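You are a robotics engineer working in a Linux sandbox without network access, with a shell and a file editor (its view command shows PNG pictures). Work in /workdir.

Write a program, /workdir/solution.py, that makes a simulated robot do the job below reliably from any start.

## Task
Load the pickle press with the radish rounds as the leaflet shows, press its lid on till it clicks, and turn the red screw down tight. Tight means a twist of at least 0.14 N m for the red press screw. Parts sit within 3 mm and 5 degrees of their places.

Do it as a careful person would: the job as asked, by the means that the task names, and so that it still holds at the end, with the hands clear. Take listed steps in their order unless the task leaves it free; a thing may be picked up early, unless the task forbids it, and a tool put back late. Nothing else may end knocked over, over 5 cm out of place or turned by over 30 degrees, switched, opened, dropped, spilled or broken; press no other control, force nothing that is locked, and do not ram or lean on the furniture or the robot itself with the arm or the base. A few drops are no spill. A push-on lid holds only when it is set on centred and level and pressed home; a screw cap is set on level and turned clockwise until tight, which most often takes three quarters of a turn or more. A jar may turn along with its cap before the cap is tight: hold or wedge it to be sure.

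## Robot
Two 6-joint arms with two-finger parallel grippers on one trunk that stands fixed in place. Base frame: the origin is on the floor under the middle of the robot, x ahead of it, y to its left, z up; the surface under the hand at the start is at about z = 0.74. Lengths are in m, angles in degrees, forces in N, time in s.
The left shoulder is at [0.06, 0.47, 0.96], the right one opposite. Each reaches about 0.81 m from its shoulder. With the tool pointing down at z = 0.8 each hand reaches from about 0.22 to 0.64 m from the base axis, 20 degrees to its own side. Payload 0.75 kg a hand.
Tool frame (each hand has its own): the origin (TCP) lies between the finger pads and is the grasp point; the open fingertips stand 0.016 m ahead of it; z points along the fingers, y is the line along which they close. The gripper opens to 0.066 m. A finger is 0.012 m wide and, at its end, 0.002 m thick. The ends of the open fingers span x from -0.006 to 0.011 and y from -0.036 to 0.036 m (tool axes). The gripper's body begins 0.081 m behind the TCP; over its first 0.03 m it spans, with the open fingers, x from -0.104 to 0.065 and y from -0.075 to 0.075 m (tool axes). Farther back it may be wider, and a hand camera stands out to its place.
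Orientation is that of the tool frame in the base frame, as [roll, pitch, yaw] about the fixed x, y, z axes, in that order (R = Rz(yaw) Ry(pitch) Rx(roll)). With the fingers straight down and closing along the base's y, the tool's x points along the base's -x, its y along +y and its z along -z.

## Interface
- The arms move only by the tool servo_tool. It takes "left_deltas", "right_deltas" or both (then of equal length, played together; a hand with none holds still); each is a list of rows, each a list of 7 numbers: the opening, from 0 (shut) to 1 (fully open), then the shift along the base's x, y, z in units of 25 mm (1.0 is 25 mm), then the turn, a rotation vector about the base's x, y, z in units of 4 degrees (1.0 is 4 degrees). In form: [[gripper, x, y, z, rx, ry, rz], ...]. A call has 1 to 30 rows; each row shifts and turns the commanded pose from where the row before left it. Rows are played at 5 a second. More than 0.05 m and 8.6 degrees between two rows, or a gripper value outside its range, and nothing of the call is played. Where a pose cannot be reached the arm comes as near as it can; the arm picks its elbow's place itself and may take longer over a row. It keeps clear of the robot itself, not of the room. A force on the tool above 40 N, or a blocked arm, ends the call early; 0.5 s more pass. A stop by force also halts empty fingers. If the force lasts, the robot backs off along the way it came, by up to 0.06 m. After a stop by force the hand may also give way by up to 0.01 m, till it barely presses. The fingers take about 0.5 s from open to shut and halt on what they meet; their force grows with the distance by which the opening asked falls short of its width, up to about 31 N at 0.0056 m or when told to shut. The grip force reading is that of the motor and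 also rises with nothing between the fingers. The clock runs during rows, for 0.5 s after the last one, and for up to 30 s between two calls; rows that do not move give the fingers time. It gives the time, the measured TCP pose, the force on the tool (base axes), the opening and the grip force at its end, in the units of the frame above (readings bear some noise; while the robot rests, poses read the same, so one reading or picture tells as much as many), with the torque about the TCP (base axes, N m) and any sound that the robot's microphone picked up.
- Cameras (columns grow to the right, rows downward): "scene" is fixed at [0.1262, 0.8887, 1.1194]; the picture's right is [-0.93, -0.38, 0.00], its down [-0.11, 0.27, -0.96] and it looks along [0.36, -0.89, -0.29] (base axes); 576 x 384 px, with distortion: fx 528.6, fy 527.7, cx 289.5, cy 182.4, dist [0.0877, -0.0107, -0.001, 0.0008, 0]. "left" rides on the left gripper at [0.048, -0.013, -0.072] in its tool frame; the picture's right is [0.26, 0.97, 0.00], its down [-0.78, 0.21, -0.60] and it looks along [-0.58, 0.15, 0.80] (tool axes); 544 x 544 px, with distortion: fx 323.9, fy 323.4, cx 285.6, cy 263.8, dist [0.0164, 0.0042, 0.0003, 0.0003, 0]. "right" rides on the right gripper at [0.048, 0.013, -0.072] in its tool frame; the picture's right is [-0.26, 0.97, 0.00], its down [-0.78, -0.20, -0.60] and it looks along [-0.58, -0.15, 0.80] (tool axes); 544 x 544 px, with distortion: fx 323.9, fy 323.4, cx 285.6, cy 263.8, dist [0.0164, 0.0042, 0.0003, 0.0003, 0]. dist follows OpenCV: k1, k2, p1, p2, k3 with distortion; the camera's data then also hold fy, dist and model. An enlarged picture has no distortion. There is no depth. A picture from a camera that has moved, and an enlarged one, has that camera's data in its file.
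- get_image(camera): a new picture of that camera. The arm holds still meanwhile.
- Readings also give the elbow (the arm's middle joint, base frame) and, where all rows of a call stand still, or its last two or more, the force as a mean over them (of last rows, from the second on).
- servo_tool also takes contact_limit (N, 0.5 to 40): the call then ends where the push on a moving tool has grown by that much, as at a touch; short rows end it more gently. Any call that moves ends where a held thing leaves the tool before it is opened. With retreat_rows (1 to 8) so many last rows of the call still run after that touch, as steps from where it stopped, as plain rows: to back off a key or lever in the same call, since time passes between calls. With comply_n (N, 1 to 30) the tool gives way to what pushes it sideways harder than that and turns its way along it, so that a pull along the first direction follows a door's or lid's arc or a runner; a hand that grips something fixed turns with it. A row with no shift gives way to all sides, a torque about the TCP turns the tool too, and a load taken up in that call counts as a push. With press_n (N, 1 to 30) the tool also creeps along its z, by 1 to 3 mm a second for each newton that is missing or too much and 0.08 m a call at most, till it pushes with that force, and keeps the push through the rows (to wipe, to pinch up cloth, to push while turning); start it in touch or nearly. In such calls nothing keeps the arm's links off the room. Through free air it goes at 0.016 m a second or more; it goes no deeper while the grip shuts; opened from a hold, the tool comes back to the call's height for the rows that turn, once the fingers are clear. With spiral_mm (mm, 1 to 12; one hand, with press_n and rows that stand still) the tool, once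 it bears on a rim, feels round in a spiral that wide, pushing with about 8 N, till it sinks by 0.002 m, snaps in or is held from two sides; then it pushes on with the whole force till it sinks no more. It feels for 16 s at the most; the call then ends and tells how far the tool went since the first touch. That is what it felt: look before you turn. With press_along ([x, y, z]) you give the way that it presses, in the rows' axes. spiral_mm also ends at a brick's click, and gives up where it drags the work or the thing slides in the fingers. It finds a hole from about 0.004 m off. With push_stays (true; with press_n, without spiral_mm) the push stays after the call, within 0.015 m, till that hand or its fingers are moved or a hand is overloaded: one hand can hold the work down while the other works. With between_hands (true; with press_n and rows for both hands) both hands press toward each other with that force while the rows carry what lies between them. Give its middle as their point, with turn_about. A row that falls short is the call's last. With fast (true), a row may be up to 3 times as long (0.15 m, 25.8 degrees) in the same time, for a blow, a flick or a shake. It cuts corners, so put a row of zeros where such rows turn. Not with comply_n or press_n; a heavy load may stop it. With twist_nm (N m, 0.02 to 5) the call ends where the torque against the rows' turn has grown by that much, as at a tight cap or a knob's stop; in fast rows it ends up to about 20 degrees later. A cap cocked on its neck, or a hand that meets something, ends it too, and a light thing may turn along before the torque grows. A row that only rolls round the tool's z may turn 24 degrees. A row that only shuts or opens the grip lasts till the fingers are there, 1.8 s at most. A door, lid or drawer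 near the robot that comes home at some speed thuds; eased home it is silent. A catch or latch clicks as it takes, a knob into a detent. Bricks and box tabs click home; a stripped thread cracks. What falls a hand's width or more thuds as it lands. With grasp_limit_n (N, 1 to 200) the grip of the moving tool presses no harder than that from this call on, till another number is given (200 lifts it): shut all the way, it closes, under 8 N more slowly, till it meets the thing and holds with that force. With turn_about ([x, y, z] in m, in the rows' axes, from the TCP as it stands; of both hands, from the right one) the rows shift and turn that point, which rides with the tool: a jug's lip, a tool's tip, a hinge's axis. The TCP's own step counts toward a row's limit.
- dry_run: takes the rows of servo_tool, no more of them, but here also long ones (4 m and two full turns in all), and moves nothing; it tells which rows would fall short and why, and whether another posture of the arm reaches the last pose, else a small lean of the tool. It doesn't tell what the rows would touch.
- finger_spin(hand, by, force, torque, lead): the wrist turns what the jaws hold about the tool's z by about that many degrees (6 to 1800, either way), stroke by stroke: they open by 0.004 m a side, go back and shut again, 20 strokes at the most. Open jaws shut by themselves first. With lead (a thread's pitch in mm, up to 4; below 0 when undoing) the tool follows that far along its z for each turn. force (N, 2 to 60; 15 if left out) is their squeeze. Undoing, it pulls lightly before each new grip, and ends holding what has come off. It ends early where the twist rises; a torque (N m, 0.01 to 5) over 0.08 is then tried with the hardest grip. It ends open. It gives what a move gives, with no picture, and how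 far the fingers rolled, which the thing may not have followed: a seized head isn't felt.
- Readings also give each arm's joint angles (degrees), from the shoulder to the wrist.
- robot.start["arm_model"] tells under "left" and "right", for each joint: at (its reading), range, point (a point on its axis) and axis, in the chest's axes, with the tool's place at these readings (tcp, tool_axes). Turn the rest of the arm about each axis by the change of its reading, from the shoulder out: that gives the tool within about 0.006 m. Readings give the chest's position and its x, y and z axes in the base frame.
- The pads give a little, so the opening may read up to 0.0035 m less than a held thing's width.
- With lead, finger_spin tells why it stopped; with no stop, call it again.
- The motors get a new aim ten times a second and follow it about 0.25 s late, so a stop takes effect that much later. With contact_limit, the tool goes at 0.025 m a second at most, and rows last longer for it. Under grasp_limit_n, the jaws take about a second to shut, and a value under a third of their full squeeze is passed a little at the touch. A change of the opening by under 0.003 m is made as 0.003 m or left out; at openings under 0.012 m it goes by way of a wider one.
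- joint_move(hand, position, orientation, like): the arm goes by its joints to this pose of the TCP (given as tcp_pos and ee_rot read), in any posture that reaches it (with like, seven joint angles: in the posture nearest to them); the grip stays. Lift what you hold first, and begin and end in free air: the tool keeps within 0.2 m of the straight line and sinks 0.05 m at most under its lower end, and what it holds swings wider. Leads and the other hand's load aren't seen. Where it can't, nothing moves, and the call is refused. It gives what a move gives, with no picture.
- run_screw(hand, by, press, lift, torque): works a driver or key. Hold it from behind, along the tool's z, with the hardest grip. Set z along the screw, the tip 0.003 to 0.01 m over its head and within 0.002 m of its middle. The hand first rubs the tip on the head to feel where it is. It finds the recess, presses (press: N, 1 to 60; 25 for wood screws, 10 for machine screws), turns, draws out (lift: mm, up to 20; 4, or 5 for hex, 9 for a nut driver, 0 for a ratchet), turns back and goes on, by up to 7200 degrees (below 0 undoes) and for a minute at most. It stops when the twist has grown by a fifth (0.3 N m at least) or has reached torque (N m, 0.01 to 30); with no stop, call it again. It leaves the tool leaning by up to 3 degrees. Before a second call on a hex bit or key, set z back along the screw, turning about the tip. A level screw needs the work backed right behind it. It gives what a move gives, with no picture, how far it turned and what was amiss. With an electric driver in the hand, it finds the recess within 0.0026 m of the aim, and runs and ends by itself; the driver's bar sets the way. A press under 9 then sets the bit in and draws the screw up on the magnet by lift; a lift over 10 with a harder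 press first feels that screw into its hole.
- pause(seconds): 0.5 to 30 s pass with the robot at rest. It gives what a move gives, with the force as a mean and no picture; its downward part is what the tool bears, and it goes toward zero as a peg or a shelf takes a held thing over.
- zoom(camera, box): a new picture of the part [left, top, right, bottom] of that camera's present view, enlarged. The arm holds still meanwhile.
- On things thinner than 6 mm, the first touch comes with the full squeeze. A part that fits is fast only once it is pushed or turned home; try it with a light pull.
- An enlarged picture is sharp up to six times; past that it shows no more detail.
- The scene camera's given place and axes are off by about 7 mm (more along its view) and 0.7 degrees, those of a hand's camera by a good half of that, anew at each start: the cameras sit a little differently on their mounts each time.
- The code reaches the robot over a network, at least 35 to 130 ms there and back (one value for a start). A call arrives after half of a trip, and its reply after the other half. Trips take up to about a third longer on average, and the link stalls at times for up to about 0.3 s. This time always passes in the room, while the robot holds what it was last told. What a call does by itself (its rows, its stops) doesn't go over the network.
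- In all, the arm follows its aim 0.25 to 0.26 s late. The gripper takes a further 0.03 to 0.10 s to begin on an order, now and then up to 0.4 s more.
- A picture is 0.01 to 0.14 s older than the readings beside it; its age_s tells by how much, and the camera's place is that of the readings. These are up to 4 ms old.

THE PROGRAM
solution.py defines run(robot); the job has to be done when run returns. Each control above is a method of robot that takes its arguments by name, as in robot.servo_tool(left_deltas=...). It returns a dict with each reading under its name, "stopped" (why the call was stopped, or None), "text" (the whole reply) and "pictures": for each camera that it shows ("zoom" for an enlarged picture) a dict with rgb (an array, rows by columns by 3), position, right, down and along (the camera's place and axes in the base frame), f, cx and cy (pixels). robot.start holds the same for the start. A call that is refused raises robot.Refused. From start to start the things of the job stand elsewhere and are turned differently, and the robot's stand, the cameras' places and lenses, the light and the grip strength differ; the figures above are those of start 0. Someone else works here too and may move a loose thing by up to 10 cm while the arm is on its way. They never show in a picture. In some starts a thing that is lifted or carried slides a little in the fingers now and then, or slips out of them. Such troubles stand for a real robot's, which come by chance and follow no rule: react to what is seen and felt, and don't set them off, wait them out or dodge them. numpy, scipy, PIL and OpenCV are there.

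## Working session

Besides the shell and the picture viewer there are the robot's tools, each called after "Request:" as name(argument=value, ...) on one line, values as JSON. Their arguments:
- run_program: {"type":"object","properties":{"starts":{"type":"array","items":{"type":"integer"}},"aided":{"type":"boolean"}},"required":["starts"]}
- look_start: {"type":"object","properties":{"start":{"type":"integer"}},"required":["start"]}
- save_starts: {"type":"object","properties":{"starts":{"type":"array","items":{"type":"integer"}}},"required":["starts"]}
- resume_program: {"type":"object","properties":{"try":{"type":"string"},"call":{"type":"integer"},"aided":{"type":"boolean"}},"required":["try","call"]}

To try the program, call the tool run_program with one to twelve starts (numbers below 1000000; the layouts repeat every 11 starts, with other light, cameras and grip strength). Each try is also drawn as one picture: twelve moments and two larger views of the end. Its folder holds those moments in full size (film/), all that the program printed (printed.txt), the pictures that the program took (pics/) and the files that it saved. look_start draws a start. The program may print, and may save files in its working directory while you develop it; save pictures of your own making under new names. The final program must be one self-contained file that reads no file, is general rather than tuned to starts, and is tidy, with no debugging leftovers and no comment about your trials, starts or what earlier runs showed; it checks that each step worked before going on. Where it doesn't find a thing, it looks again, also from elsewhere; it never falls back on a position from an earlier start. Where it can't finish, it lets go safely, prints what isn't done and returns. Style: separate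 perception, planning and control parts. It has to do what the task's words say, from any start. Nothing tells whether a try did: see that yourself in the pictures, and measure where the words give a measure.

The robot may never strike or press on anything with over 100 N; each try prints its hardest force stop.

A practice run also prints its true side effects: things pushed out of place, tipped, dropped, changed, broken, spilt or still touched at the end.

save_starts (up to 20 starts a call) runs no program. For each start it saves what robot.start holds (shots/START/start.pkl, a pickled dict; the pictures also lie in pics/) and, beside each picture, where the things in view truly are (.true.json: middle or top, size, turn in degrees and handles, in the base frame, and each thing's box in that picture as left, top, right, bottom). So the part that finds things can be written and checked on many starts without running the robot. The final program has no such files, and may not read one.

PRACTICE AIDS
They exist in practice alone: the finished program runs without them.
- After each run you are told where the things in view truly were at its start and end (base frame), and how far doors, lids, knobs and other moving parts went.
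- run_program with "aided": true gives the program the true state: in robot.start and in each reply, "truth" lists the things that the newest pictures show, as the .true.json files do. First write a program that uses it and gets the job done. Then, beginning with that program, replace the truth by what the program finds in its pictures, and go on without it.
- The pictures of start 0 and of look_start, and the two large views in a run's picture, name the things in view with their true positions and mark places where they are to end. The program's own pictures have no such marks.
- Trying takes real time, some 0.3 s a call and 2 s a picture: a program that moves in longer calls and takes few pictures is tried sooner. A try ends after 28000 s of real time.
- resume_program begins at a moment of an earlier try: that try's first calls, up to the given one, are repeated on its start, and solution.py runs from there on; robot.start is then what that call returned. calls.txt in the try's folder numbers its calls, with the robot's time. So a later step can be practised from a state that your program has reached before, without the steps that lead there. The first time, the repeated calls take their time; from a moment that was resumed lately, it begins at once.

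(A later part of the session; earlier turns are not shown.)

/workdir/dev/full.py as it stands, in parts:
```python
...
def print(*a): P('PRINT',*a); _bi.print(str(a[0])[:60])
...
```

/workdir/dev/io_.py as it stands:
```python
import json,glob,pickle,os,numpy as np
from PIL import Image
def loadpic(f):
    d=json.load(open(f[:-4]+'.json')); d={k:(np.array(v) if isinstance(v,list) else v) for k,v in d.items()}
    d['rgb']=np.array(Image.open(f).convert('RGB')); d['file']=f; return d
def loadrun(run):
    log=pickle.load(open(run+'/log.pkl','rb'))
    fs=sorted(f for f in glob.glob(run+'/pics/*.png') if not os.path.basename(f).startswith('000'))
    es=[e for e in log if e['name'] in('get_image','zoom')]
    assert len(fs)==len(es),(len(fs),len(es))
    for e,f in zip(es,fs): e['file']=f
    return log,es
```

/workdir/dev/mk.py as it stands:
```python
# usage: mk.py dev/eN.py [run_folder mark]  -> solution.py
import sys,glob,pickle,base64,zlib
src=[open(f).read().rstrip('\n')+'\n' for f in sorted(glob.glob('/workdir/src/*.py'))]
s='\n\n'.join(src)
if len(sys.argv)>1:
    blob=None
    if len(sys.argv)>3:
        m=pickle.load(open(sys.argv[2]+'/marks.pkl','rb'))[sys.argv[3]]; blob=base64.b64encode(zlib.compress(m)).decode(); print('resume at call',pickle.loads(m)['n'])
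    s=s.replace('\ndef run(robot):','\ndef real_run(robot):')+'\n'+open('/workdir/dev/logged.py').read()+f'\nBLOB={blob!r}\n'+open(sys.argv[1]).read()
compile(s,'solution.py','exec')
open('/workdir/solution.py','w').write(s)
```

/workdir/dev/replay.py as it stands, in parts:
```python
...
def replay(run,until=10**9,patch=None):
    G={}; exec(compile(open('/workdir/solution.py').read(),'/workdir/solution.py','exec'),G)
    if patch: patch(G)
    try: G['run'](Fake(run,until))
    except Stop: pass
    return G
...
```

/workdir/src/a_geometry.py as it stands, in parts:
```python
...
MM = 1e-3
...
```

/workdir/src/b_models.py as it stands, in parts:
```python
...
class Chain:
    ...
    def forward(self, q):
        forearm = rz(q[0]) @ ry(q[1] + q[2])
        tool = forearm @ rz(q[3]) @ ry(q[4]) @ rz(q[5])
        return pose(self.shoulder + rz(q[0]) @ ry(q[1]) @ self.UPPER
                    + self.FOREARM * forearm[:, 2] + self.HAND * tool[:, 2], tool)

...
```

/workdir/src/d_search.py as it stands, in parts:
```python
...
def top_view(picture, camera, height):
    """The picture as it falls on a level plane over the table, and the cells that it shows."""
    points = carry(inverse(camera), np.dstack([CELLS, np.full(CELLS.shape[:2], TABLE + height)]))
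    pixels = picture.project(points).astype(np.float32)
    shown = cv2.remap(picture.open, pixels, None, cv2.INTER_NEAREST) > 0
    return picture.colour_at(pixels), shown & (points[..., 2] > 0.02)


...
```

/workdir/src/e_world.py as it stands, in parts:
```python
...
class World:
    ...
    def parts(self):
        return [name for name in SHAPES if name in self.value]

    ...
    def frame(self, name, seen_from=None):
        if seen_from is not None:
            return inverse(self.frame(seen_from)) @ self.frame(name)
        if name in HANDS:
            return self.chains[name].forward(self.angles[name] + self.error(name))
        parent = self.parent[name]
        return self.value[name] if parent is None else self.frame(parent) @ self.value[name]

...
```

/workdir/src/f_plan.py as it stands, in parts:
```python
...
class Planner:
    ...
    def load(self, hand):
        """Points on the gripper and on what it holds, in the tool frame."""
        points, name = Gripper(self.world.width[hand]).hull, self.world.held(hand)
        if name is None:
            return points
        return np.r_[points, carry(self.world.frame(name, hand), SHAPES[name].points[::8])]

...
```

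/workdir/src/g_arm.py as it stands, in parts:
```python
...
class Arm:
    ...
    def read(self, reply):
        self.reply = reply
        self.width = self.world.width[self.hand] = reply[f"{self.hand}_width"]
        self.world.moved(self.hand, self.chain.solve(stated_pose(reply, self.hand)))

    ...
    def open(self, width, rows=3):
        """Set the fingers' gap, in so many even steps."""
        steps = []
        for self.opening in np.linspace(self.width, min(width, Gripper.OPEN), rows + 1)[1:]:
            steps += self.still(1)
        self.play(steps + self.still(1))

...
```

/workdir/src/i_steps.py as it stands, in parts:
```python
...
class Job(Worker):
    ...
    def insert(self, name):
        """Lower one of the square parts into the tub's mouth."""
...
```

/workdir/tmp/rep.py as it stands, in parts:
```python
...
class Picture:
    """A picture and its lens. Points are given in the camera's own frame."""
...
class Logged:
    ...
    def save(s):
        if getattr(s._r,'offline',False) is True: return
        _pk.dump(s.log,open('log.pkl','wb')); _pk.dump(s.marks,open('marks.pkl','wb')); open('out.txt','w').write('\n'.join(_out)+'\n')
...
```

```bash
cd /workdir; export OMP_NUM_THREADS=1; python3 dev/mk.py; wc -l solution.py; cp solution.py tmp/plain_v1.py; cat dev/t10.py; cat src/b_models.py
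```

```text
2197 solution.py
# random moves of one part: planner feasibility and clearance to the true clutter
exec(open('/workdir/dev/t3.py').read().split("if __name__=='__main__':\n  for L")[0])
def clutter_of(L):
    out={}; ty=[t for t in truth(L) if 'tub' in t['name']][0]['centre']; sh=np.array([.05,-.05]) if L==7 else np.array([0,{0:.15,3:.1,8:.1,9:.2,10:.15}.get(L,0)])
    def cyl(c,r,h): return np.concatenate([np.c_[circle(q*MM,24)+c,np.full(24,TABLE+z*MM)] for z in np.linspace(h,2,5) for q in (r,r/2)])
    for n,c,prof in [('holder',(.565,.02),[(26,5),(14,30)]),('cup',(.423,-.28),[(30,66)]),('infuser',(.283,-.28),[(26,44)]),('ball',(.353,-.28),[(11,22)]),('saucer',(.523,-.28),[(38,12)]),('cuplid',(.62,-.31),[(28,8),(7,30)])]:
        out[n]=(np.array(c)+sh,prof[0][0],np.concatenate([cyl(np.array(c)+sh,r,h) for r,h in prof]))
    return out
def staged(L,part):
    w=world_of(L); pl=Planner(w); tub=w.frame('tub')
    turn=yaw_of(w.frame('rack','tub')); goals={'rack':tub@pose(LEVELS['rack']*UP,rz(turn-wrap(turn,np.pi/2)))}
    goals.update({n:tub@pose([*q,LEVELS['radish']]) for n,q in zip(RADISHES,QUARTERS[[0,2,1,3]])}); goals.update({n:raised(tub,LEVELS[n]) for n in('plate','lid','screw')})
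    for n,g in goals.items():
        if n==part: break
        if 'radish' in n and 'radish' in part: continue
        if 'radish' not in n: pl.vacant.append(w.frame(n)[:2,3])
        w.value[n]=g
    return w,pl,goals
def touch(w,cl,part,t):
    T=w.frame(part)@t.grasp; g=Gripper((t.grip.width+14)*MM)
    return min((g.distance(carry(inverse(T),p)).min()/MM,n) for n,(c,r,p) in cl.items())
if __name__=='__main__':
    part,N=sys.argv[1],int(sys.argv[2]); rng=np.random.default_rng(1); res=[]
    for L in range(11):
        cl=clutter_of(L); line=f'{L}: '
        for k in range(N):
            p=part if part!='radish' else RADISHES[2+k%2]
            w,pl,goals=staged(L,p); T=w.frame(p); R={'screw':30,'radish':22}.get(part,70)
            while k>(part=='radish'):
                d=rng.uniform(.04,.1)*rz(rng.uniform(0,7))[:2,0]; c=carry(T,[0,0,-.012*(part=='screw')])[:2]+d
                if c[0]<(.69 if L!=7 else .73)-.03*(R>30) and all(np.linalg.norm(c-a)>(r+R)*MM for a,r,_ in cl.values()) and np.linalg.norm(pl.obstacles(p)[:,:2]-c,axis=1).min()>R*MM:
                    if part=='screw':
                        T=resting_poses('screw',c,0)[12*rng.integers(2)][0]; T=pose([*c,0],rz(rng.uniform(0,7)))@pose([*-c,0])@T; T[:2,3]+=c-carry(T,[0,0,-.012])[:2]
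                    else: T=nudged(T,np.r_[d,0,0,0,rng.uniform(-.5,.5)])
                    w.value[p]=T; break
            t0=time.time(); t=pl.transfer(p,pl.arriving(p,raised(goals[p],.006*(part=='radish')))); gap,n=touch(w,cl,p,t)
            res.append((t.cost,gap,time.time()-t0))
            line+=f'{t.cost:.0f}'+(t.grip.kind[:2] if t.stop is not None else '')+(f'({T[0,3]:.2f},{T[1,3]:.2f})' if t.cost>15 else '')+(f'!{n}' if gap<1 and t.cost<99 else '')+' '
        print(line,flush=True)
    res=np.array(res); print('inf',np.isinf(res[:,0]).mean(),'touch',((res[:,1]<1)&np.isfinite(res[:,0])).mean(),'time',res[:,2].mean(),res[:,2].max())
# ----------------------------------------------------------------------------
# Models, part 2: the parts, the gripper and the arms
# ----------------------------------------------------------------------------
TABLE = 0.74
# The front and the top of the ledge that the arms stand on, with the room that they keep from it.
LEDGE = np.array([0.172, 0.858])
HANDS = ("left", "right")
RADISHES = tuple(f"radish {k}" for k in range(1, 5))

# The press as the leaflet shows it: heights over the tub's foot, and the rounds' places.
RIM, INSIDE = 66 * MM, 54 * MM
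LEVELS = {"rack": 3.8 * MM, "radish": 10.5 * MM, "plate": 32 * MM, "lid": 59.3 * MM,
          "screw": 106.5 * MM}
QUARTERS = oblong(28 * MM, 28 * MM)
# The height of the tight screw over the lid's foot, and its thread.
SCREW_HOME, PITCH = 37.1 * MM, 1.8 * MM
KNOB = pose(7.6 * MM * UP)


def part_shapes():
    """The parts, each with its origin under its middle; the screw's is under its knob."""
    outer, inner = rounded(58.1, 58.1, 8.2), rounded(54.1, 54.1, 5.2)
    tub = (Shape().prism(outer, 2.7, 66, "clear", closed=False)
           .loft([ring(outer, 66), ring(inner, 66)], "clear", closed=False, shows=False)
           .line(inner, 66, "any").done())
    rack = (Shape().prism(rounded(53, 53, 2), 6.2, 7, "white")
            .prism(oblong(48.9, 1.85), 7, 25, "white")
            .prism(oblong(1.85, 48.9), 7, 14.3, "white").done())
    rack.dots = np.array([[x, y, 7] for x, y in itertools.product(
        (-40, -25, -10, 10, 25, 40), repeat=2)]) * MM
    radish = (Shape().loft([ring(circle(r), z) for r, z in
                            ((19.2, 2), (19.65, 7), (19.65, 18), (19.35, 22))], "green",
                           faint=3)
              .line(circle(17.8), 22, "white").line(circle(14.4), 22, "pink").done())
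    plate = (Shape().prism(rounded(52.7, 52.7, 2), 4.2, 5.7, "yellow")
             .prism(circle(13.85), 5.7, 22, "yellow").done())
    lid = (Shape().prism(oblong(58.05, 58.05), 9, 11.9, "teal")
           .prism(oblong(53.6, 53.6), 0, 9, "teal", shows=False)
           .prism(circle(18.95), 11.9, 34, "teal").line(circle(7.35), 34, "any").done())
    turn = np.arange(48) * 2 * np.pi / 48
    star = circle(20.7 + 3 * np.cos(6 * turn) + 0.14 * np.cos(12 * turn), 48)
    screw = (Shape().prism(star, 0, 15.25, "red")
             .loft([ring(circle(r, 24), z) for r, z in ((4.55, -40.5), (7, -36), (7, 0))], "white")
             .done())
    return {"tub": tub, "rack": rack, "plate": plate, "lid": lid, "screw": screw,
            **{name: radish for name in RADISHES}}


SHAPES = part_shapes()


def kind_of(name):
    return name.split()[0]


def other(hand):
    return HANDS[hand == "left"]


def camera_of(hand):
    return f"{hand} camera"


class Gripper:
    """The gripper's solids in the tool frame, at a given opening."""
    OPEN = 66 * MM
    TIP = np.array([2.5, 0, 16]) * MM
    # The corners of three boxes: the rail, the small camera, and the motor with the big camera.
    BODY = np.array([[[-28, -77, -110], [28, 77, -79]], [[0, -27, -100], [65, 27, -74]],
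                     [[-115, -28, -230], [30, 28, -100]]]) * MM

    def __init__(self, width):
        self.half = width / 2
        self.hull = np.concatenate(
            [list(itertools.product(*box.T)) for box in self.BODY]
            + [self.finger(side, h) * MM for side in (1, -1) for h in (0, 18, 36, 54, 74)])

    def finger(self, side, height):
        """A finger's cross-section so many millimetres above its tip, anticlockwise."""
        inner = self.half / MM + 0.09 * height
        outer = self.half / MM + min(1.5 + 0.435 * height, 25)
        corners = np.array([[7.5 + 0.2 * height, outer], [-2.5 - 0.37 * height, outer],
                            [-2.5 - 0.34 * height, inner], [7.5 + 0.29 * height, inner]])
        return ring(corners if side > 0 else corners[::-1] * [1, -1], 16 - height)

    def fingers(self):
        """The fingers' ends, which the hand's own camera sees."""
        shape = Shape()
        for side in (1, -1):
            shape.loft([self.finger(side, 38), self.finger(side, 0)], "dark", faint=0)
        return shape.done()

    def screens(self, whole):
        """Triangles that hide what lies behind the fingers, or the whole hand."""
        shape = Shape()
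        for side in (1, -1):
            rings = [self.finger(side, h) for h in (88, 54, 0)]
            rings[0][[0, 3], 0] += 6
            shape.loft(rings, "dark", shows=False)
        for low, high in self.BODY / MM if whole else ():
            shape.prism(oblong(*(high - low)[:2] / 2) + (high + low)[:2] / 2, low[2], high[2],
                        "dark", shows=False)
        return shape.triangles

    def distance(self, points):
        """About how far points in the tool frame lie outside the gripper."""
        x, y, z = np.ascontiguousarray(np.moveaxis(points, -1, 0), np.float32)
        height, side = np.minimum(16 * MM - z, 74 * MM), np.abs(y) - np.float32(self.half)
        finger = [0.95 * np.maximum(x - 7.5 * MM - 0.27 * height, -2.5 * MM - 0.36 * height - x),
                  0.92 * np.maximum(side - np.minimum(1.5 * MM + 0.435 * height, 25 * MM),
                                    0.09 * height - side), -height]
        boxes = [[np.maximum(low - v, v - high) for v, low, high in zip((x, y, z), *box)]
                 for box in self.BODY.astype(np.float32)]
        return np.sqrt(np.min([sum(np.maximum(gap, 0) ** 2 for gap in gaps)
                               for gaps in [finger] + boxes], 0))


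class Chain:
    """An arm's joints: waist, shoulder, elbow, forearm roll, wrist pitch, wrist roll."""
    UPPER = np.array([0.06, 0.0, 0.3])
    FOREARM = 0.3
    HAND = 0.2
    SHIFT = np.arctan2(UPPER[0], UPPER[2])
    LOWEST = np.array([-120, -95, SHIFT / DEG + 18, -120, 20, -165]) * DEG
    HIGHEST = np.array([120, 66, 160, 120, 118, 165]) * DEG

    def __init__(self, model, chest):
        self.shoulder = np.add(chest, model["point"][1])

    def forward(self, q):
        forearm = rz(q[0]) @ ry(q[1] + q[2])
        tool = forearm @ rz(q[3]) @ ry(q[4]) @ rz(q[5])
        return pose(self.shoulder + rz(q[0]) @ ry(q[1]) @ self.UPPER
                    + self.FOREARM * forearm[:, 2] + self.HAND * tool[:, 2], tool)

    def solve(self, T):
        """The angles that reach a pose (or a stack of poses), or stretch toward it."""
        x, y, z = np.moveaxis(T[..., :3, 3] - self.HAND * T[..., :3, 2] - self.shoulder, -1, 0)
        upper = np.hypot(self.UPPER[0], self.UPPER[2])
        bend = np.arccos(np.clip((x * x + y * y + z * z - upper ** 2 - self.FOREARM ** 2)
                                 / (2 * upper * self.FOREARM), -1, np.cos(10 * DEG)))
        slant = np.arctan2(np.hypot(x, y), z) - np.arctan2(self.FOREARM * np.sin(bend),
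                                                           upper + self.FOREARM * np.cos(bend))
        waist = np.arctan2(y, x)
        W = ry(-slant - bend) @ rz(-waist) @ T[..., :3, :3]
        return np.stack([waist, slant - self.SHIFT, bend + self.SHIFT,
                         np.arctan2(W[..., 1, 2], W[..., 0, 2]),
                         np.arccos(np.clip(W[..., 2, 2], -1, 1)),
                         np.arctan2(W[..., 2, 1], -W[..., 2, 0])], -1)

    def slopes(self, q):
        """The tool's step for a step of each joint."""
        here = self.forward(q)
        return np.stack([offset(self.forward(q + step), here) / 1e-6
                         for step in 1e-6 * np.eye(6)], 1)

    def forearm(self, q):
        """Points from the elbow to the wrist."""
        return self.shoulder + (ry(q[1]) @ self.UPPER + np.linspace(0, self.FOREARM, 5)[:, None]
                                * ry(q[1] + q[2])[:, 2]) @ rz(q[0]).T

    def torques(self, q):
        """What the weight of the links puts on the joints, per unit of a link's weight."""
        def energy(angles):
            elbow, middle = self.forearm(angles)[[0, 2], 2]
            return elbow / 2 + middle + carry(self.forward(angles), [-0.01, 0, -0.12])[2]

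        return (energy(q) - np.array([energy(q + step) for step in 1e-6 * np.eye(6)])) / 1e-6

    def allows(self, q):
        return ((q > self.LOWEST) & (q < self.HIGHEST)).all(-1)

    def bearing(self, point):
        """The direction in which the arm reaches out to that point."""
        return np.arctan2(*(point - self.shoulder)[1::-1])


def stated_pose(reply, hand):
    turned = Rotation.from_euler("xyz", reply[f"{hand}_ee_rot"], degrees=True)
    return pose(reply[f"{hand}_tcp_pos"], turned.as_matrix())


def tool_pose(position, bearing, tilt=0.0, roll=0.0):
    """Fingers down, then tilted outward along the bearing; the camera rides on the near side."""
    return pose(position, rz(bearing) @ ry(np.pi - tilt) @ rz(roll))
```

Request:
run_program(starts=[200,203])

```text
start 200: the program ran to its end; ended at 1020 s after 518 calls; force stops 0; side effects: none; picture: runs/049_start200/film.png
truly, at the start (base frame, m): pickle press tub middle [0.454, -0.046, 0.773], turned -84.0 degrees; drain rack middle [0.29, -0.053, 0.753], turned -90.0 degrees; pressure plate middle [0.303, 0.091, 0.751], turned 165.0 degrees; radish round middle [0.288, -0.162, 0.759], turned -91.0 degrees; radish round middle [0.358, -0.181, 0.759], turned -21.0 degrees; radish round middle [0.426, -0.164, 0.759], turned -91.0 degrees; radish round middle [0.606, -0.184, 0.751], turned 175.0 degrees; pickle press lid middle [0.458, 0.105, 0.757], turned -96.0 degrees; red press screw middle [0.611, -0.1, 0.761], turned -22.0 degrees; steel tea infuser middle [0.283, -0.28, 0.762], turned -90.0 degrees; radish dish middle [0.392, -0.164, 0.744], turned -91.0 degrees; tea ball middle [0.353, -0.28, 0.751], turned -90.0 degrees; blue guest cup middle [0.423,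 -0.28, 0.773], turned -90.0 degrees; screw holder middle [0.565, 0.02, 0.755], turned -90.0 degrees; wooden saucer middle [0.523, -0.28, 0.746], turned -90.0 degrees; pink napkin middle [0.367, -0.48, 0.746], its own corners [[0.253, -0.389, 0.744], [0.266, -0.633, 0.753], [0.369, -0.406, 0.745], [0.502, -0.374, 0.744]], 66% lying open
truly, at the end (base frame, m): pickle press tub middle [0.451, -0.042, 0.773], turned -86.0 degrees; drain rack middle [0.451, -0.042, 0.756], turned -86.0 degrees; pressure plate middle [0.451, -0.043, 0.783], turned 94.0 degrees; radish round middle [0.422, -0.016, 0.761], turned -87.0 degrees; radish round middle [0.425, -0.073, 0.761], turned -23.0 degrees; radish round middle [0.48, -0.069, 0.761], turned 88.0 degrees; pickle press lid middle [0.451, -0.042, 0.816], turned -176.0 degrees; red press screw middle [0.451, -0.042, 0.823], turned 65.0 degrees; steel tea infuser middle [0.283, -0.28, 0.762], turned -90.0 degrees; pink napkin middle [0.367, -0.48, 0.746], its own corners [[0.253, -0.389, 0.744], [0.266, -0.633, 0.753], [0.369, -0.406, 0.745], [0.502, -0.374, 0.744]], 66% lying open; tea ball middle [0.353, -0.28, 0.751], turned -90.0 degrees; blue guest cup middle [0.423, -0.28, 0.773], turned -90.0 degrees; radish dish middle [0.392, -0.164, 0.744], turned -91.0 degrees; wooden saucer middle [0.523, -0.28, 0.746], turned -90.0 degrees; blue cup lid middle [0.62, -0.31, 0.755], turned -90.0 degrees
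the rack is not where it was; trying again
The press is loaded, its lid has clicked and the screw is tight.

start 203: the program ran to its end; ended at 978 s after 461 calls; force stops 0; side effects: none; picture: runs/049_start203/film.png
truly, at the start (base frame, m): pickle press tub middle [0.453, -0.055, 0.773], turned -90.0 degrees; drain rack middle [0.312, -0.057, 0.753], turned -80.0 degrees; pressure plate middle [0.297, 0.082, 0.751], turned -99.0 degrees; radish round middle [0.317, -0.179, 0.759], turned 179.0 degrees; radish round middle [0.383, -0.182, 0.759], turned -9.0 degrees; radish round middle [0.56, -0.09, 0.751], turned 122.0 degrees; radish round middle [0.582, -0.16, 0.751], turned 82.0 degrees; pickle press lid middle [0.442, 0.088, 0.757], turned -92.0 degrees; red press screw middle [0.558, -0.029, 0.761], turned -121.0 degrees; steel tea infuser middle [0.283, -0.28, 0.762], turned -90.0 degrees; blue guest cup middle [0.423, -0.28, 0.773], turned -90.0 degrees; tea ball middle [0.353, -0.28, 0.751], turned -90.0 degrees; radish dish middle [0.378, -0.177, 0.744], turned -84.0 degrees; wooden saucer middle [0.523, -0.28, 0.746], turned -90.0 degrees; pink napkin middle [0.367, -0.48, 0.746], its own corners [[0.253, -0.389, 0.744], [0.267, -0.633, 0.753], [0.369, -0.406, 0.745], [0.502, -0.374, 0.744]], 66% lying open; blue cup lid middle [0.62, -0.31, 0.755], turned -90.0 degrees
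truly, at the end (base frame, m): pickle press tub middle [0.442, -0.057, 0.773], turned -93.0 degrees; drain rack middle [0.443, -0.057, 0.756], turned -94.0 degrees; pressure plate middle [0.442, -0.056, 0.783], turned 177.0 degrees; radish round middle [0.417, -0.027, 0.761], turned 175.0 degrees; radish round middle [0.472, -0.032, 0.761], turned 130.0 degrees; pickle press lid middle [0.442, -0.057, 0.816], turned 177.0 degrees; red press screw middle [0.442, -0.057, 0.823], turned -64.0 degrees; steel tea infuser middle [0.283, -0.28, 0.762], turned -90.0 degrees; pink napkin middle [0.367, -0.48, 0.746], its own corners [[0.253, -0.389, 0.744], [0.267, -0.633, 0.753], [0.369, -0.406, 0.745], [0.502, -0.374, 0.744]], 66% lying open; tea ball middle [0.353, -0.28, 0.751], turned -90.0 degrees; blue guest cup middle [0.423, -0.28, 0.773], turned -90.0 degrees; radish dish middle [0.378, -0.177, 0.744], turned -84.0 degrees; wooden saucer middle [0.523, -0.28, 0.746], turned -90.0 degrees
The press is loaded, its lid has clicked and the screw is tight.
```

```bash
cd /workdir; cat src/ee_eyes.py; sed -n 1,75p src/c_vision.py; cat dev/lib.py dev/replay.py; cat dev/logged.py
```

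```text
# ----------------------------------------------------------------------------
# Perception, part 4: looking
# ----------------------------------------------------------------------------
class View:
    """One picture of a hand's camera, and what the world learns from it."""
    # The kinds of part of which less outline need show: glare and shade take much of it.
    SHARES = {"screw": 0.55, "radish": 0.55, "plate": 0.5}

    def __init__(self, world, hand, picture):
        self.world, self.hand, self.picture = world, hand, picture
        self.camera = camera_of(hand)
        picture.cover(self.hands())

    def hands(self):
        """The grippers' triangles in the camera's frame."""
        return np.concatenate([carry(self.world.frame(hand, self.camera),
                                     Gripper(self.world.width[hand]).screens(hand != self.hand))
                               for hand in HANDS])

    def screens(self, name):
        """All that may hide the part."""
        return np.concatenate([self.hands()] + [
            carry(self.world.frame(part, self.camera), SHAPES[part].triangles)
            for part in self.world.parts() if part != name])

    def accept(self, name, fit):
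        """Take in a fit, but trust it no further than the model's edges are exact."""
        points = fit.outline.points
        middle = points.mean(0)
        distance, radius = np.linalg.norm(middle), np.linalg.norm(points.std(0)) + MM
        edge = 0.08 * MM + 0.25 * distance / self.picture.focal[0]
        root = np.zeros((6, 7))
        root[:3, :3] = edge * np.eye(3)
        root[:3, 6] = 0.8 * edge * middle / radius
        root[3:, 3:6] = edge / radius * np.eye(3)
        damping = np.linalg.inv(np.eye(6) + fit.information @ root @ root.T)
        self.world.measure(name, self.camera, fit.T, damping @ fit.information, damping @ fit.pull)

    def fingers(self):
        """Learn from the fingers how the camera sits on the hand."""
        fit = Fit(self.picture, Gripper(self.world.width[self.hand]).fingers(),
                  self.world.frame(self.hand, self.camera),
                  self.world.spread(self.hand, self.camera), np.zeros((0, 3, 3)))
        if fit.share > 0.6:
            self.accept(self.hand, fit)
        return fit.share > 0.6

    def fit(self, name, covariance):
        return Fit(self.picture, SHAPES[name], self.world.frame(name, self.camera),
                   covariance, self.screens(name))

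    def track(self, name):
        """True if the part is seen, False if it is missed, None if this view can't tell."""
        fit = self.fit(name, self.world.spread(name, self.camera))
        if fit.expected < 16:
            return None
        if fit.share < self.SHARES.get(kind_of(name), 0.66) or fit.surprise > 30:
            return False
        self.accept(name, fit)
        return True

    def variants(self, name):
        """How else the part may lie: swung in the fingers; the screw also tipped and rolled."""
        T, parent = self.world.value[name], self.world.parent[name]
        poses = [T]
        if parent in HANDS:
            pivot = pose(Gripper.TIP - 6 * MM * UP)
            poses = pivot @ pose(rotation=ry(np.arange(-90, 91, 15) * DEG)) @ inverse(pivot) @ T
        elif name == "screw" and parent is None:
            tips = [rot(turn * DEG * unit(np.cross(T[2, :3], UP))) for turn in (0, 21, -21)]
            poses = T @ KNOB @ pose(rotation=np.array(tips)) @ inverse(KNOB)
        rolls = (0, 20, -20) if name == "screw" else (0,)
        return [P @ pose(rotation=rz(roll * DEG)) for P in poses for roll in rolls]

    def retrack(self, name, sigma):
        """Track a part; if it is missed, allow that it has shifted by so much, and swung."""
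        world, seen = self.world, self.track(name)
        if seen is False:
            before = world.value[name], world.covariance.copy()
            world.loosen(name, sigma)
            seen = name != "screw" and self.track(name)
            if not seen:
                spread, options = world.spread(name, self.camera), []
                for world.value[name] in self.variants(name):
                    options.append((self.fit(name, spread).score, world.value[name]))
                world.value[name] = max(options, key=lambda option: option[0])[1]
                seen = self.track(name)
            if not seen:
                world.value[name], world.covariance = before
        return seen

    def find(self, name, levels=(0.0,)):
        """Search the picture for a part whose place is not known, and take its best match."""
        ways = [(kind_of(name), level) for level in levels]
        if name in RADISHES and len(levels) > 1:
            ways += [("upset radish", level) for level in levels[:3]]
        matches = [match for match in (self.match(name, *way) for way in ways) if match]
        if matches:
            fit, T, sigma = max(matches, key=lambda match: match[0].score)
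            self.world.set(name, T, sigma * [20, 20, 1, 1, 1, 5])
            self.accept(name, fit)
        return bool(matches)

    def match(self, name, kind, level):
        """The first convincing fit of the part at that level; high up, only at the tub."""
        world = self.world
        for place, yaw, _ in spots(self.picture, world.frame(self.camera), kind, level):
            if self.known(name, carry(inverse(world.frame(self.camera)),
                                      [*place, TABLE + level + 22 * MM])):
                continue
            if level > 30 * MM and "tub" in world.value and np.linalg.norm(
                    world.frame("tub")[:2, 3] - place) > 120 * MM:
                continue
            tries = []
            for T, sigma in resting_poses(kind, place, yaw, level):
                world.set(name, T, sigma)
                ray = unit(world.frame(name, self.camera)[:3, 3])
                information = np.linalg.inv(world.spread(name, self.camera))
                information[:3, :3] += (np.eye(3) - np.outer(ray, ray)) / (8 * MM) ** 2
                tries.append((self.fit(name, np.linalg.inv(information)), T, sigma))
            world.forget(name)
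            least = max(fit.score for fit, _, _ in tries) - 3
            for match in sorted(tries, key=lambda match: -match[0].score):
                if match[0].score >= least and self.convinced(name, match[0]):
                    return match
        return None

    def known(self, name, point):
        """Whether another part of this kind is known to lie in the line of sight of the point."""
        middles = [carry(self.world.frame(part, self.camera), 16 * MM * UP)
                   for part in self.world.parts() if kind_of(part) == kind_of(name)]
        return any(np.linalg.norm(np.cross(middle, unit(point))) < 18 * MM for middle in middles)

    def through_wall(self, points):
        """Whether points in the camera's frame lie on both sides of the tub's wall."""
        points = carry(self.world.frame(self.camera, "tub"), points)
        out = np.abs(points[points[:, 2] < RIM - 8 * MM, :2]).max(1) - INSIDE
        return (out < -4 * MM).any() and (out > 8 * MM).any()

    def convinced(self, name, fit):
        """Whether most of the part is in the open, and has its outline and its colour.

        A radish round that doesn't show its pink top must be green.
        """
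        if fit.share < 0.8 or fit.count < 20 or fit.surprise > 22:
            return False
        points = carry(fit.T, SHAPES[name].points)
        if (self.picture.shows(points) & ~behind(points, self.hands())).mean() < 0.7:
            return False
        if self.known(name, points.mean(0)) or (
                "tub" in self.world.value and self.through_wall(points)):
            return False
        if name in RADISHES and fit.T[:3, 2] @ unit(fit.T[:3, 3]) > -0.2:
            red, green, blue = self.picture.colour_at(self.picture.project(points.mean(0)[None]))[0]
            return green > max(0.98 * red, 1.1 * blue)
        if name not in PURITY:
            return True
        outline, (colour, mix, least) = fit.outline, PURITY[name]
        own = outline.signed & (SHAPES[name].colours[outline.index] == colour)
        rgb = self.picture.colour_at((outline.pixels - 2.5 * outline.normals)[own])
        return own.any() and np.median(rgb @ mix / rgb.sum(1)) > least


class Eyes:
    """Takes the pictures."""

    def __init__(self, robot, world):
        self.robot, self.world, self.mounts = robot, world, {}
        for hand in HANDS:
            self.mounts[hand] = (inverse(stated_pose(robot.start, hand))
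                                 @ Picture(robot.start["pictures"][hand]).stated)
            world.set(camera_of(hand), self.mounts[hand], sigmas(4.5, 0.35), hand)
        self.lenses = {hand: Picture(robot.start["pictures"][hand]) for hand in HANDS}

    def view(self, hand, around=None):
        """A new picture, enlarged round a part if one is named."""
        box = None if around is None else self.box(hand, around)
        if box is None:
            picture = Picture(self.robot.get_image(camera=hand)["pictures"][hand])
        else:
            picture = Picture(self.robot.zoom(camera=hand, box=box)["pictures"]["zoom"])
        self.world.moved(hand, self.world.chains[hand].solve(
            picture.stated @ inverse(self.mounts[hand])))
        return View(self.world, hand, picture)

    def box(self, hand, name):
        """The square round a part in the camera's whole picture, if it is worth enlarging."""
        lens = self.lenses[hand]
        pixels = lens.project(carry(self.world.frame(name, camera_of(hand)), SHAPES[name].points))
        half = max(0.55 * np.ptp(pixels, axis=0).max() + 14, 48)
        if half > 0.4 * lens.size.min():
            return None
        middle = np.clip((pixels.min(0) + pixels.max(0)) / 2, half, lens.size - half)
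        return [int(v) for v in np.r_[middle - half, middle + half]]
# ----------------------------------------------------------------------------
# Perception, part 1: fitting a shape to a picture
# ----------------------------------------------------------------------------
# For each colour, the mix of red, green and blue that rises on entering it.
CONTRAST = {"teal": (-1.0, 0.5, 0.5), "yellow": (-0.5, 1.4, -0.9), "white": (-0.2, 0.1, 0.8),
            "clear": (-1.3, 0.0, 1.3), "green": (-0.9, 1.6, -0.7), "pink": (0.5, -1.0, 0.3),
            "red": (0.9, -1.1, 0.0), "dark": (-0.4, -0.4, -0.3), "any": (0.6, 0.6, 0.6)}


class Picture:
    """A picture and its lens. Points are given in the camera's own frame."""

    def __init__(self, data):
        self.rgb = np.asarray(data["rgb"])
        self.smooth = cv2.GaussianBlur(self.rgb.astype(np.float32), (0, 0), 0.9)
        self.size = np.array(self.rgb.shape[1::-1])
        self.focal = np.array([data["f"], data.get("fy", data["f"])], float)
        self.centre = np.array([data["cx"], data["cy"]], float) - 0.5
        self.dist = np.array(data.get("dist", np.zeros(5)), float)
        axes = np.array([data["right"], data["down"], data["along"]], float).T
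        self.stated = pose(data["position"], Rotation.from_matrix(axes).as_matrix())
        self.open = np.pad(np.ones(self.size[::-1] - 12, np.uint8), 6)

    def cover(self, triangles):
        """Mark the pixels behind these triangles, and a rim round them, as not open."""
        for corners in self.project(triangles[(triangles[..., 2] > 0.004).all(1)]):
            corners = np.rint(corners).astype(np.int32)
            cv2.fillConvexPoly(self.open, corners, 0)
            cv2.polylines(self.open, [corners], True, 0, 14)

    def project(self, points):
        flat = np.clip(points[..., :2] / np.maximum(points[..., 2:], 1e-3), -2, 2)
        x, y = flat[..., 0], flat[..., 1]
        k1, k2, p1, p2, k3 = self.dist
        r2 = x * x + y * y
        gain = 1 + r2 * (k1 + r2 * (k2 + r2 * k3))
        bent = np.stack([x * gain + 2 * p1 * x * y + p2 * (r2 + 2 * x * x),
                         y * gain + 2 * p2 * x * y + p1 * (r2 + 2 * y * y)], -1)
        return bent * self.focal + self.centre

    def rays(self, pixels):
        matrix = np.eye(3)
        matrix[[0, 1], [0, 1]], matrix[:2, 2] = self.focal, self.centre
        flat = cv2.undistortPoints(np.array(pixels, float).reshape(-1, 1, 2), matrix, self.dist)
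        return np.c_[flat[:, 0], np.ones(len(flat))]

    def shows(self, points, margin=4):
        pixels = self.project(points)
        return ((points[..., 2] > 0.02) & (pixels > margin).all(-1)
                & (pixels < self.size - 1 - margin).all(-1))

    def colour_at(self, pixels):
        grid = pixels.astype(np.float32).reshape(len(pixels), -1, 2)
        values = cv2.remap(self.smooth, grid, None, cv2.INTER_LINEAR,
                           borderMode=cv2.BORDER_REPLICATE)
        return values.reshape(*pixels.shape[:-1], 3)


def behind(points, triangles, slack=0.4 * MM):
    """Which of the points lie behind a triangle, seen from the origin."""
    if not len(triangles) or not len(points):
        return np.zeros(len(points), bool)
    a, b, c = triangles.transpose(1, 0, 2)
    planes = np.stack([np.cross(b, c), np.cross(c, a), np.cross(a, b)])
    volume = np.einsum("ij,ij->i", a, planes[0])
    solid = np.abs(volume) > 1e-14
    planes = (planes[:, solid] / volume[solid, None]).astype(np.float32)
    nearer = points * (1 - slack / np.linalg.norm(points, axis=1, keepdims=True))
    weights = planes @ nearer.T.astype(np.float32)
    return ((weights.min(0) >= 0) & (weights.sum(0) > 1)).any(0)


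class Outline:
    """The edge points of a shape that a picture should show, if it lies at T."""

import sys,pickle,json,time,glob,os
sys.path.insert(0,'/workdir/dev')
from PIL import Image
from io_ import loadpic
for f_ in sorted(glob.glob('/workdir/src/*.py')): exec(compile(open(f_).read(),f_,'exec'))
np.set_printoptions(precision=2,suppress=True,linewidth=200)
def toolT(st,h): return pose(st[h+'_tcp_pos'],Rotation.from_euler('xyz',st[h+'_ee_rot'],degrees=True).as_matrix())
def loadlog(run):
    log=pickle.load(open(run+'/log.pkl','rb'))
    fs=sorted(f for f in glob.glob(run+'/pics/*.png') if not os.path.basename(f).startswith('000'))
    es=[e for e in log if e['name'] in('get_image','zoom')]
    for e,f in zip(es,fs): e['file']=f
    return log
def chains_of(st): return {h:Chain(st['arm_model'][h],st['chest position']) for h in HANDS}
# usage: replay.py run_folder [call numbers to draw...]  (replays the present solution.py on the logged replies)
import sys,pickle,glob,os,numpy as np,cv2
from PIL import Image
sys.path.insert(0,'/workdir/dev')
def draw(G,pic,fits,sc=1):
    im=cv2.resize(pic.rgb,None,fx=sc,fy=sc,interpolation=cv2.INTER_CUBIC)
    for F in fits:
        if not hasattr(F,'match'): continue
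        o=F.outline
        for p,m,sg in zip(pic.project(G['carry'](F.T,o.shape.points[o.index])),F.match,o.signed):
            cv2.circle(im,tuple(np.round(((p+.5)*sc-.5)*8).astype(int)),7,((0,255,0) if sg else (0,0,255)) if m>0.25 else ((255,0,0) if sg else (255,128,255)),-1,cv2.LINE_AA,3)
        for p in pic.project(G['carry'](F.T,o.shape.dots[F.dot_index])): cv2.circle(im,tuple(np.round(((p+.5)*sc-.5)*8).astype(int)),10,(0,255,255),-1,cv2.LINE_AA,3)
    return im
class Stop(BaseException): pass
class Fake:
    offline=True
    class Refused(Exception): pass
    def __init__(s,run,until=10**9):
        s.log=pickle.load(open(run+'/log.pkl','rb')); s.k=0; s.until=until
        fs=sorted(glob.glob(run+'/pics/*.png'),key=lambda f:int(os.path.basename(f).split('_')[0])); s.first=[f for f in fs if os.path.basename(f).startswith('000')]
        es=[e for e in s.log[1:] if e['name'] in('get_image','zoom')]
        for e,f in zip(es[::-1],fs[::-1]): e['file']=f
        s.start=s.reply(s.log[0])
    def reply(s,e):
        r={k:v for k,v in e.items() if k not in('name','args','n','tag','pics','file')}; r['pictures']={}
        for c,p in e['pics'].items():
            f=e.get('file') or [f for f in s.first if c in os.path.basename(f)]
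            if f: r['pictures'][c]=dict(p,rgb=np.array(Image.open(f if isinstance(f,str) else f[0]).convert('RGB')))
        return r
    def __getattr__(s,name):
        def g(**k):
            s.k+=1
            if s.k>=len(s.log) or s.log[s.k]['name']!=name or s.log[s.k]['n']>s.until: print('replay ends at',s.k,name); raise Stop
            return s.reply(s.log[s.k])
        return g
def replay(run,until=10**9,patch=None):
    G={}; exec(compile(open('/workdir/solution.py').read(),'/workdir/solution.py','exec'),G)
    if patch: patch(G)
    try: G['run'](Fake(run,until))
    except Stop: pass
    return G
def sheet(G,calls,out='/workdir/tmp/m.png',cols=3,sc=1):
    ims=[]
    for n in calls:
        fs=[f for f in G['_fits'] if f[0]==n]
        if not fs: continue
        im=draw(G,fs[0][1],[f[3] for f in fs],sc); cv2.putText(im,str(n),(4,18),0,.6,(255,255,0),2); ims.append(im)
    cols=min(cols,len(ims)); ims+=[ims[0]*0]*(-len(ims)%cols)
    Image.fromarray(np.vstack([np.hstack(ims[i:i+cols]) for i in range(0,len(ims),cols)])).save(out)
if __name__=='__main__':
    calls=[int(a) for a in sys.argv[2:]]
    G=replay(sys.argv[1],max(calls) if calls else 10**9)
    if calls: sheet(G,calls)
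    else: print('\n'.join(G['_out']))
import pickle as _pk, time as _tm, base64 as _b64, zlib as _zl, traceback as _tb
np.set_printoptions(precision=2,suppress=True,linewidth=200)
_out=[]
def P(*a): _out.append(' '.join(str(x) for x in a))
def U(T,S=None): return np.round(offset(T,np.eye(4) if S is None else S)/sigmas(1,1),1)
class Logged:
    def __init__(s,r):
        s._r=r; s.start=r.start; s.Refused=r.Refused; s.log=[]; s.n=0; s.tag=None; s.marks={}
        s.log.append(s._strip(r.start,'start',{}))
    def _strip(s,r,name,k):
        e={a:b for a,b in r.items() if a!='pictures'}; e['name']=name; e['args']=k; e['n']=s.n; e['tag']=s.tag
        e['pics']={c:{a:b for a,b in p.items() if a!='rgb'} for c,p in r.get('pictures',{}).items()}
        return e
    def __getattr__(s,name):
        f=getattr(s._r,name)
        def g(**k):
            r=f(**k); s.n+=1; s.log.append(s._strip(r,name,k))
            odd={a:b for a,b in r.items() if b is not None and not a.startswith(('left_','right_','chest')) and a not in('text','time','pictures','truth','taken') and 'joints allow' not in a and 'times; it has' not in a}
            if odd: P(f'  [{s.n}] {name}',odd)
            return r
        return g
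    def mark(s,job,label):
        st={'n':s.n,'world':{k:v for k,v in vars(job.world).items() if k!='chains'},'shoulders':{h:c.shoulder for h,c in job.world.chains.items()},
            'arms':{h:{k:v for k,v in vars(a).items() if k not in('robot','world','chain','reply')} for h,a in job.arms.items()},
            'mounts':job.eyes.mounts,'lenses':{h:{k:v for k,v in vars(l).items() if k not in('rgb','smooth','open')} for h,l in job.eyes.lenses.items()},
            'planner':{k:v for k,v in vars(job.planner).items() if k!='world'},'job':{k:v for k,v in vars(job).items() if k not in('robot','world','arms','eyes','planner')}}
        s.marks[label]=_pk.dumps(st); P(f'MARK {label} call {s.n}')
    def restore(s,cls,blob):
        st=_pk.loads(_zl.decompress(_b64.b64decode(blob))); s.n=st['n']
        def make(c,d): o=c.__new__(c); vars(o).update(d); return o
        w=make(World,st['world']); w.chains={h:make(Chain,{'shoulder':p}) for h,p in st['shoulders'].items()}
        job=s.job=make(cls,st["job"]); job.robot=s; job.world=w
        job.arms={h:make(Arm,dict(d,robot=s,world=w,chain=w.chains[h],reply=s.start)) for h,d in st['arms'].items()}
        job.eyes=make(Eyes,dict(robot=s,world=w,mounts=st['mounts'],lenses={h:make(Picture,d) for h,d in st['lenses'].items()}))
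        job.planner=make(Planner,dict(st['planner'],world=w)); return job
    def save(s):
        if getattr(s._r,'offline',False) is True: return
        _pk.dump(s.log,open('log.pkl','wb')); _pk.dump(s.marks,open('marks.pkl','wb')); open('out.txt','w').write('\n'.join(_out)+'\n')
_track=View.track
_fits=[]
def _tr(self,name):
    w=self.world; T0=w.frame(name,self.camera); f0=self.fit; got=[]
    self.fit=lambda *a:got.append(f0(*a)) or got[-1]
    r=_track(self,name); del self.fit; f=got[0]
    _fits.append((_R[0].n,self.picture,name,f,r)) if getattr(_R[0]._r,'offline',False) is True else None
    if r is not None: P(f'    [{_R[0].n}] {self.hand} sees {name}: {r} {f.count}/{f.expected} s={getattr(f,"surprise",-1):.0f}',U(f.T,T0))
    return r
View.track=_tr
_R=[None]
def run(robot):
    robot=_R[0]=Logged(robot)
    try: experiment(robot)
    except Exception:
        P(_tb.format_exc()); print(_tb.format_exc()[-400:])
    finally: robot.save()
```

```bash
cd /workdir; export OMP_NUM_THREADS=1; mkdir -p surveys; cat > dev/getsurvey.py <<'EOF'
# saves the survey views (picture, camera pose, parts) of logged runs
import sys,os,pickle
sys.path.insert(0,'/workdir/dev')
from replay import *
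for run in sys.argv[1:]:
    views=[]
    def patch(G):
        s0=G['Worker'].survey; v0=G['Eyes'].view
        def view(self,hand,around=None):
            v=v0(self,hand,around); views.append([v,hand,dict(self.world.angles)[hand].copy()]); return v
        def survey(self,*a):
            n=len(views); s0(self,*a); w=self.world; out=[]
            for v,h,q in views:
                late=w.chains[h].forward(q+w.value[h,'offset'])@w.value[G['camera_of'](h)]
                out.append(dict(pic={k:x for k,x in vars(v.picture).items() if k!='smooth'},late=late,hand=h))
            pickle.dump(dict(views=out,first=n,parts={p:w.frame(p) for p in w.parts()}),open('/workdir/surveys/'+os.path.basename(run)+'.pkl','wb')); print(run,len(out),n); raise Stop
        G['Worker'].survey=survey; G['Eyes'].view=view
    replay(run,patch=patch)
EOF
python3 dev/mk.py dev/full.py; time python3 dev/getsurvey.py runs/040_start15[1-9] runs/040_start16[01] 2>&1 | tail -12
```

```text
runs/040_start151 8 2
runs/040_start152 8 2
runs/040_start153 8 2
runs/040_start154 8 2
runs/040_start155 8 2
runs/040_start156 8 2
runs/040_start157 8 2
runs/040_start158 8 2
runs/040_start159 8 2
runs/040_start160 8 2
runs/040_start161 8 2
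real	1m49.575s
user	1m48.578s
sys	0m0.632s
```

```bash
cd /workdir; export OMP_NUM_THREADS=1; cat > dev/sv.py <<'EOF'
exec(open('/workdir/dev/lib.py').read())
def load_survey(name):
    d=pickle.load(open(f'/workdir/surveys/{name}.pkl','rb'))
    for v in d['views']:
        p=Picture.__new__(Picture); vars(p).update(v['pic']); p.smooth=cv2.GaussianBlur(p.rgb.astype(np.float32),(0,0),.9); v['picture']=p
    return d
EOF
python3 - <<'EOF'
exec(open('/workdir/dev/sv.py').read())
d=load_survey('040_start155')
ims=[cv2.resize(v['picture'].rgb,(400,400),interpolation=cv2.INTER_AREA) for v in d['views']]
Image.fromarray(np.vstack([np.hstack(ims[:4]),np.hstack(ims[4:])])).save('tmp/m.png')
EOF
```

```text
(no output)
```

View /workdir/tmp/m.png

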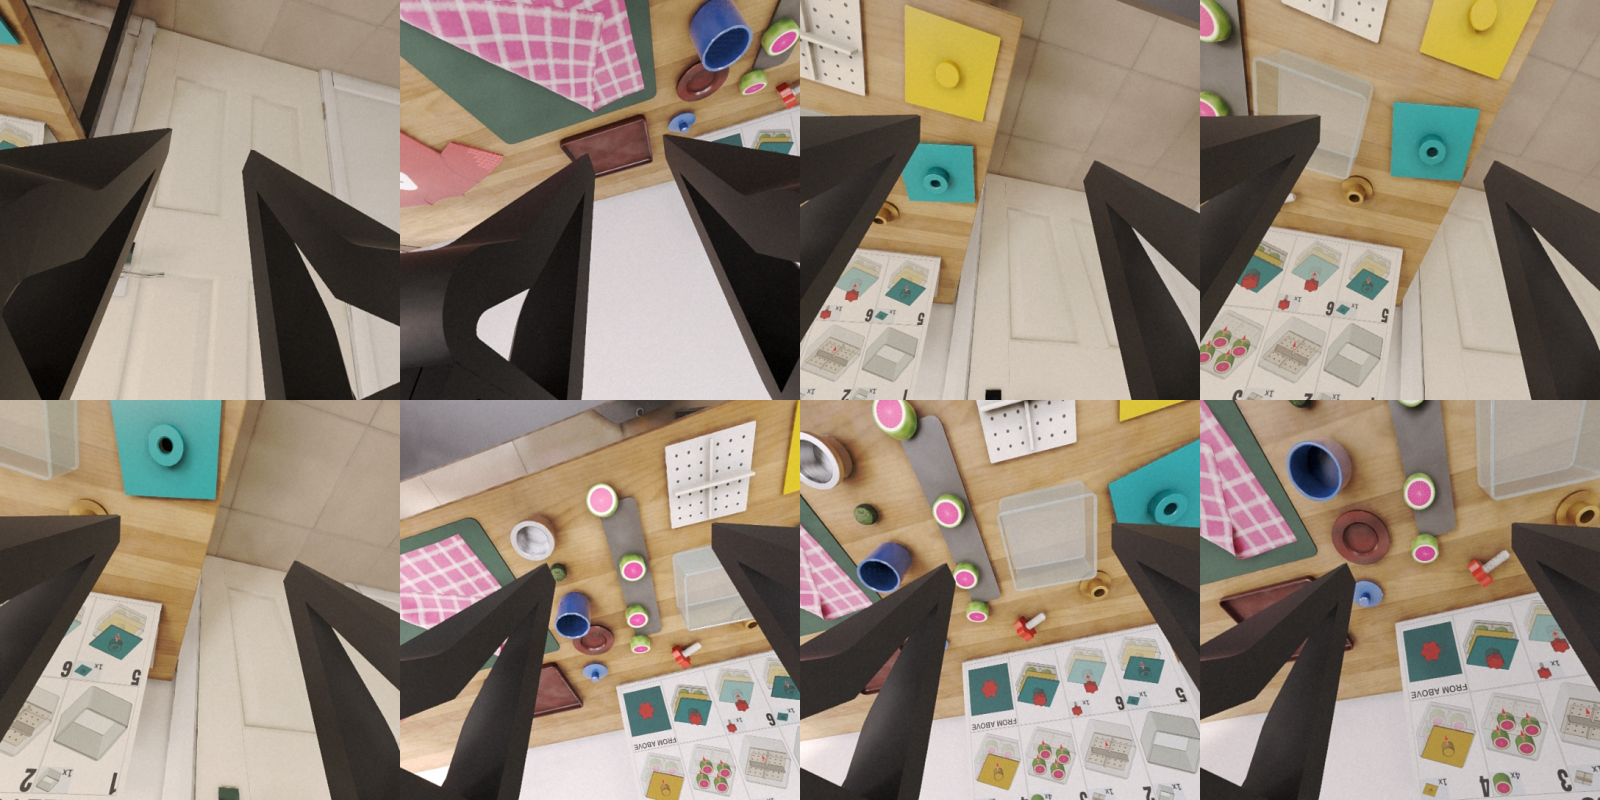

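```bash
cd /workdir; export OMP_NUM_THREADS=1; cat > dev/sweep.py <<'EOF'
exec(open('/workdir/dev/sv.py').read())
HEIGHTS=np.arange(-6,100,4)*MM
def relief(views,s1=3,s2=4,faint=6,thr=.6):
    scores=[]
    for height in HEIGHTS:
        fields=[];seen=[]
        for picture,camera in views:
            view,shown=top_view(picture,camera,height)
            view=view-cv2.GaussianBlur(view,(0,0),s1)
            power=cv2.GaussianBlur((view**2).sum(2),(0,0),s2)
            fields.append(view*(shown/np.sqrt(power+faint**2))[...,None]); seen.append(shown)
        fields=np.array(fields,np.float32); n=np.sum(seen,0)
        agree=((fields.sum(0)**2).sum(2)-(fields**2).sum((0,3)))
        scores.append(cv2.GaussianBlur(agree,(0,0),s2)/np.maximum(cv2.GaussianBlur(np.float32(n*(n-1)),(0,0),s2),2))
    return np.array(scores)
if __name__=='__main__':
    ims=[]
    for name in sys.argv[1:]:
        d=load_survey(name); t=time.time(); S=relief([(v['picture'],v['late']) for v in d['views']]); print(time.time()-t)
        best=S.max(0); H=HEIGHTS[S.argmax(0)]
        im=cv2.applyColorMap(np.clip(H/.1*255,0,255).astype(np.uint8),cv2.COLORMAP_JET)[...,::-1].copy(); im[best<.55]=40
        tv=np.zeros_like(im,dtype=float); c=np.zeros(im.shape[:2])
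        for v in d['views']:
            a,s=top_view(v['picture'],v['late'],0); tv+=a*s[...,None]; c+=s
        tv=(tv/np.maximum(c,1)[...,None]).astype(np.uint8)
        ims.append(np.vstack([tv[::-1],im[::-1]]))
    Image.fromarray(np.hstack(ims)).save('/workdir/tmp/m.png')
EOF
python3 dev/sweep.py 040_start155 040_start154 040_start157 040_start159 040_start152
```

```text
3.5225799083709717
3.5575780868530273
3.5799827575683594
3.4746994972229004
3.3882713317871094
```

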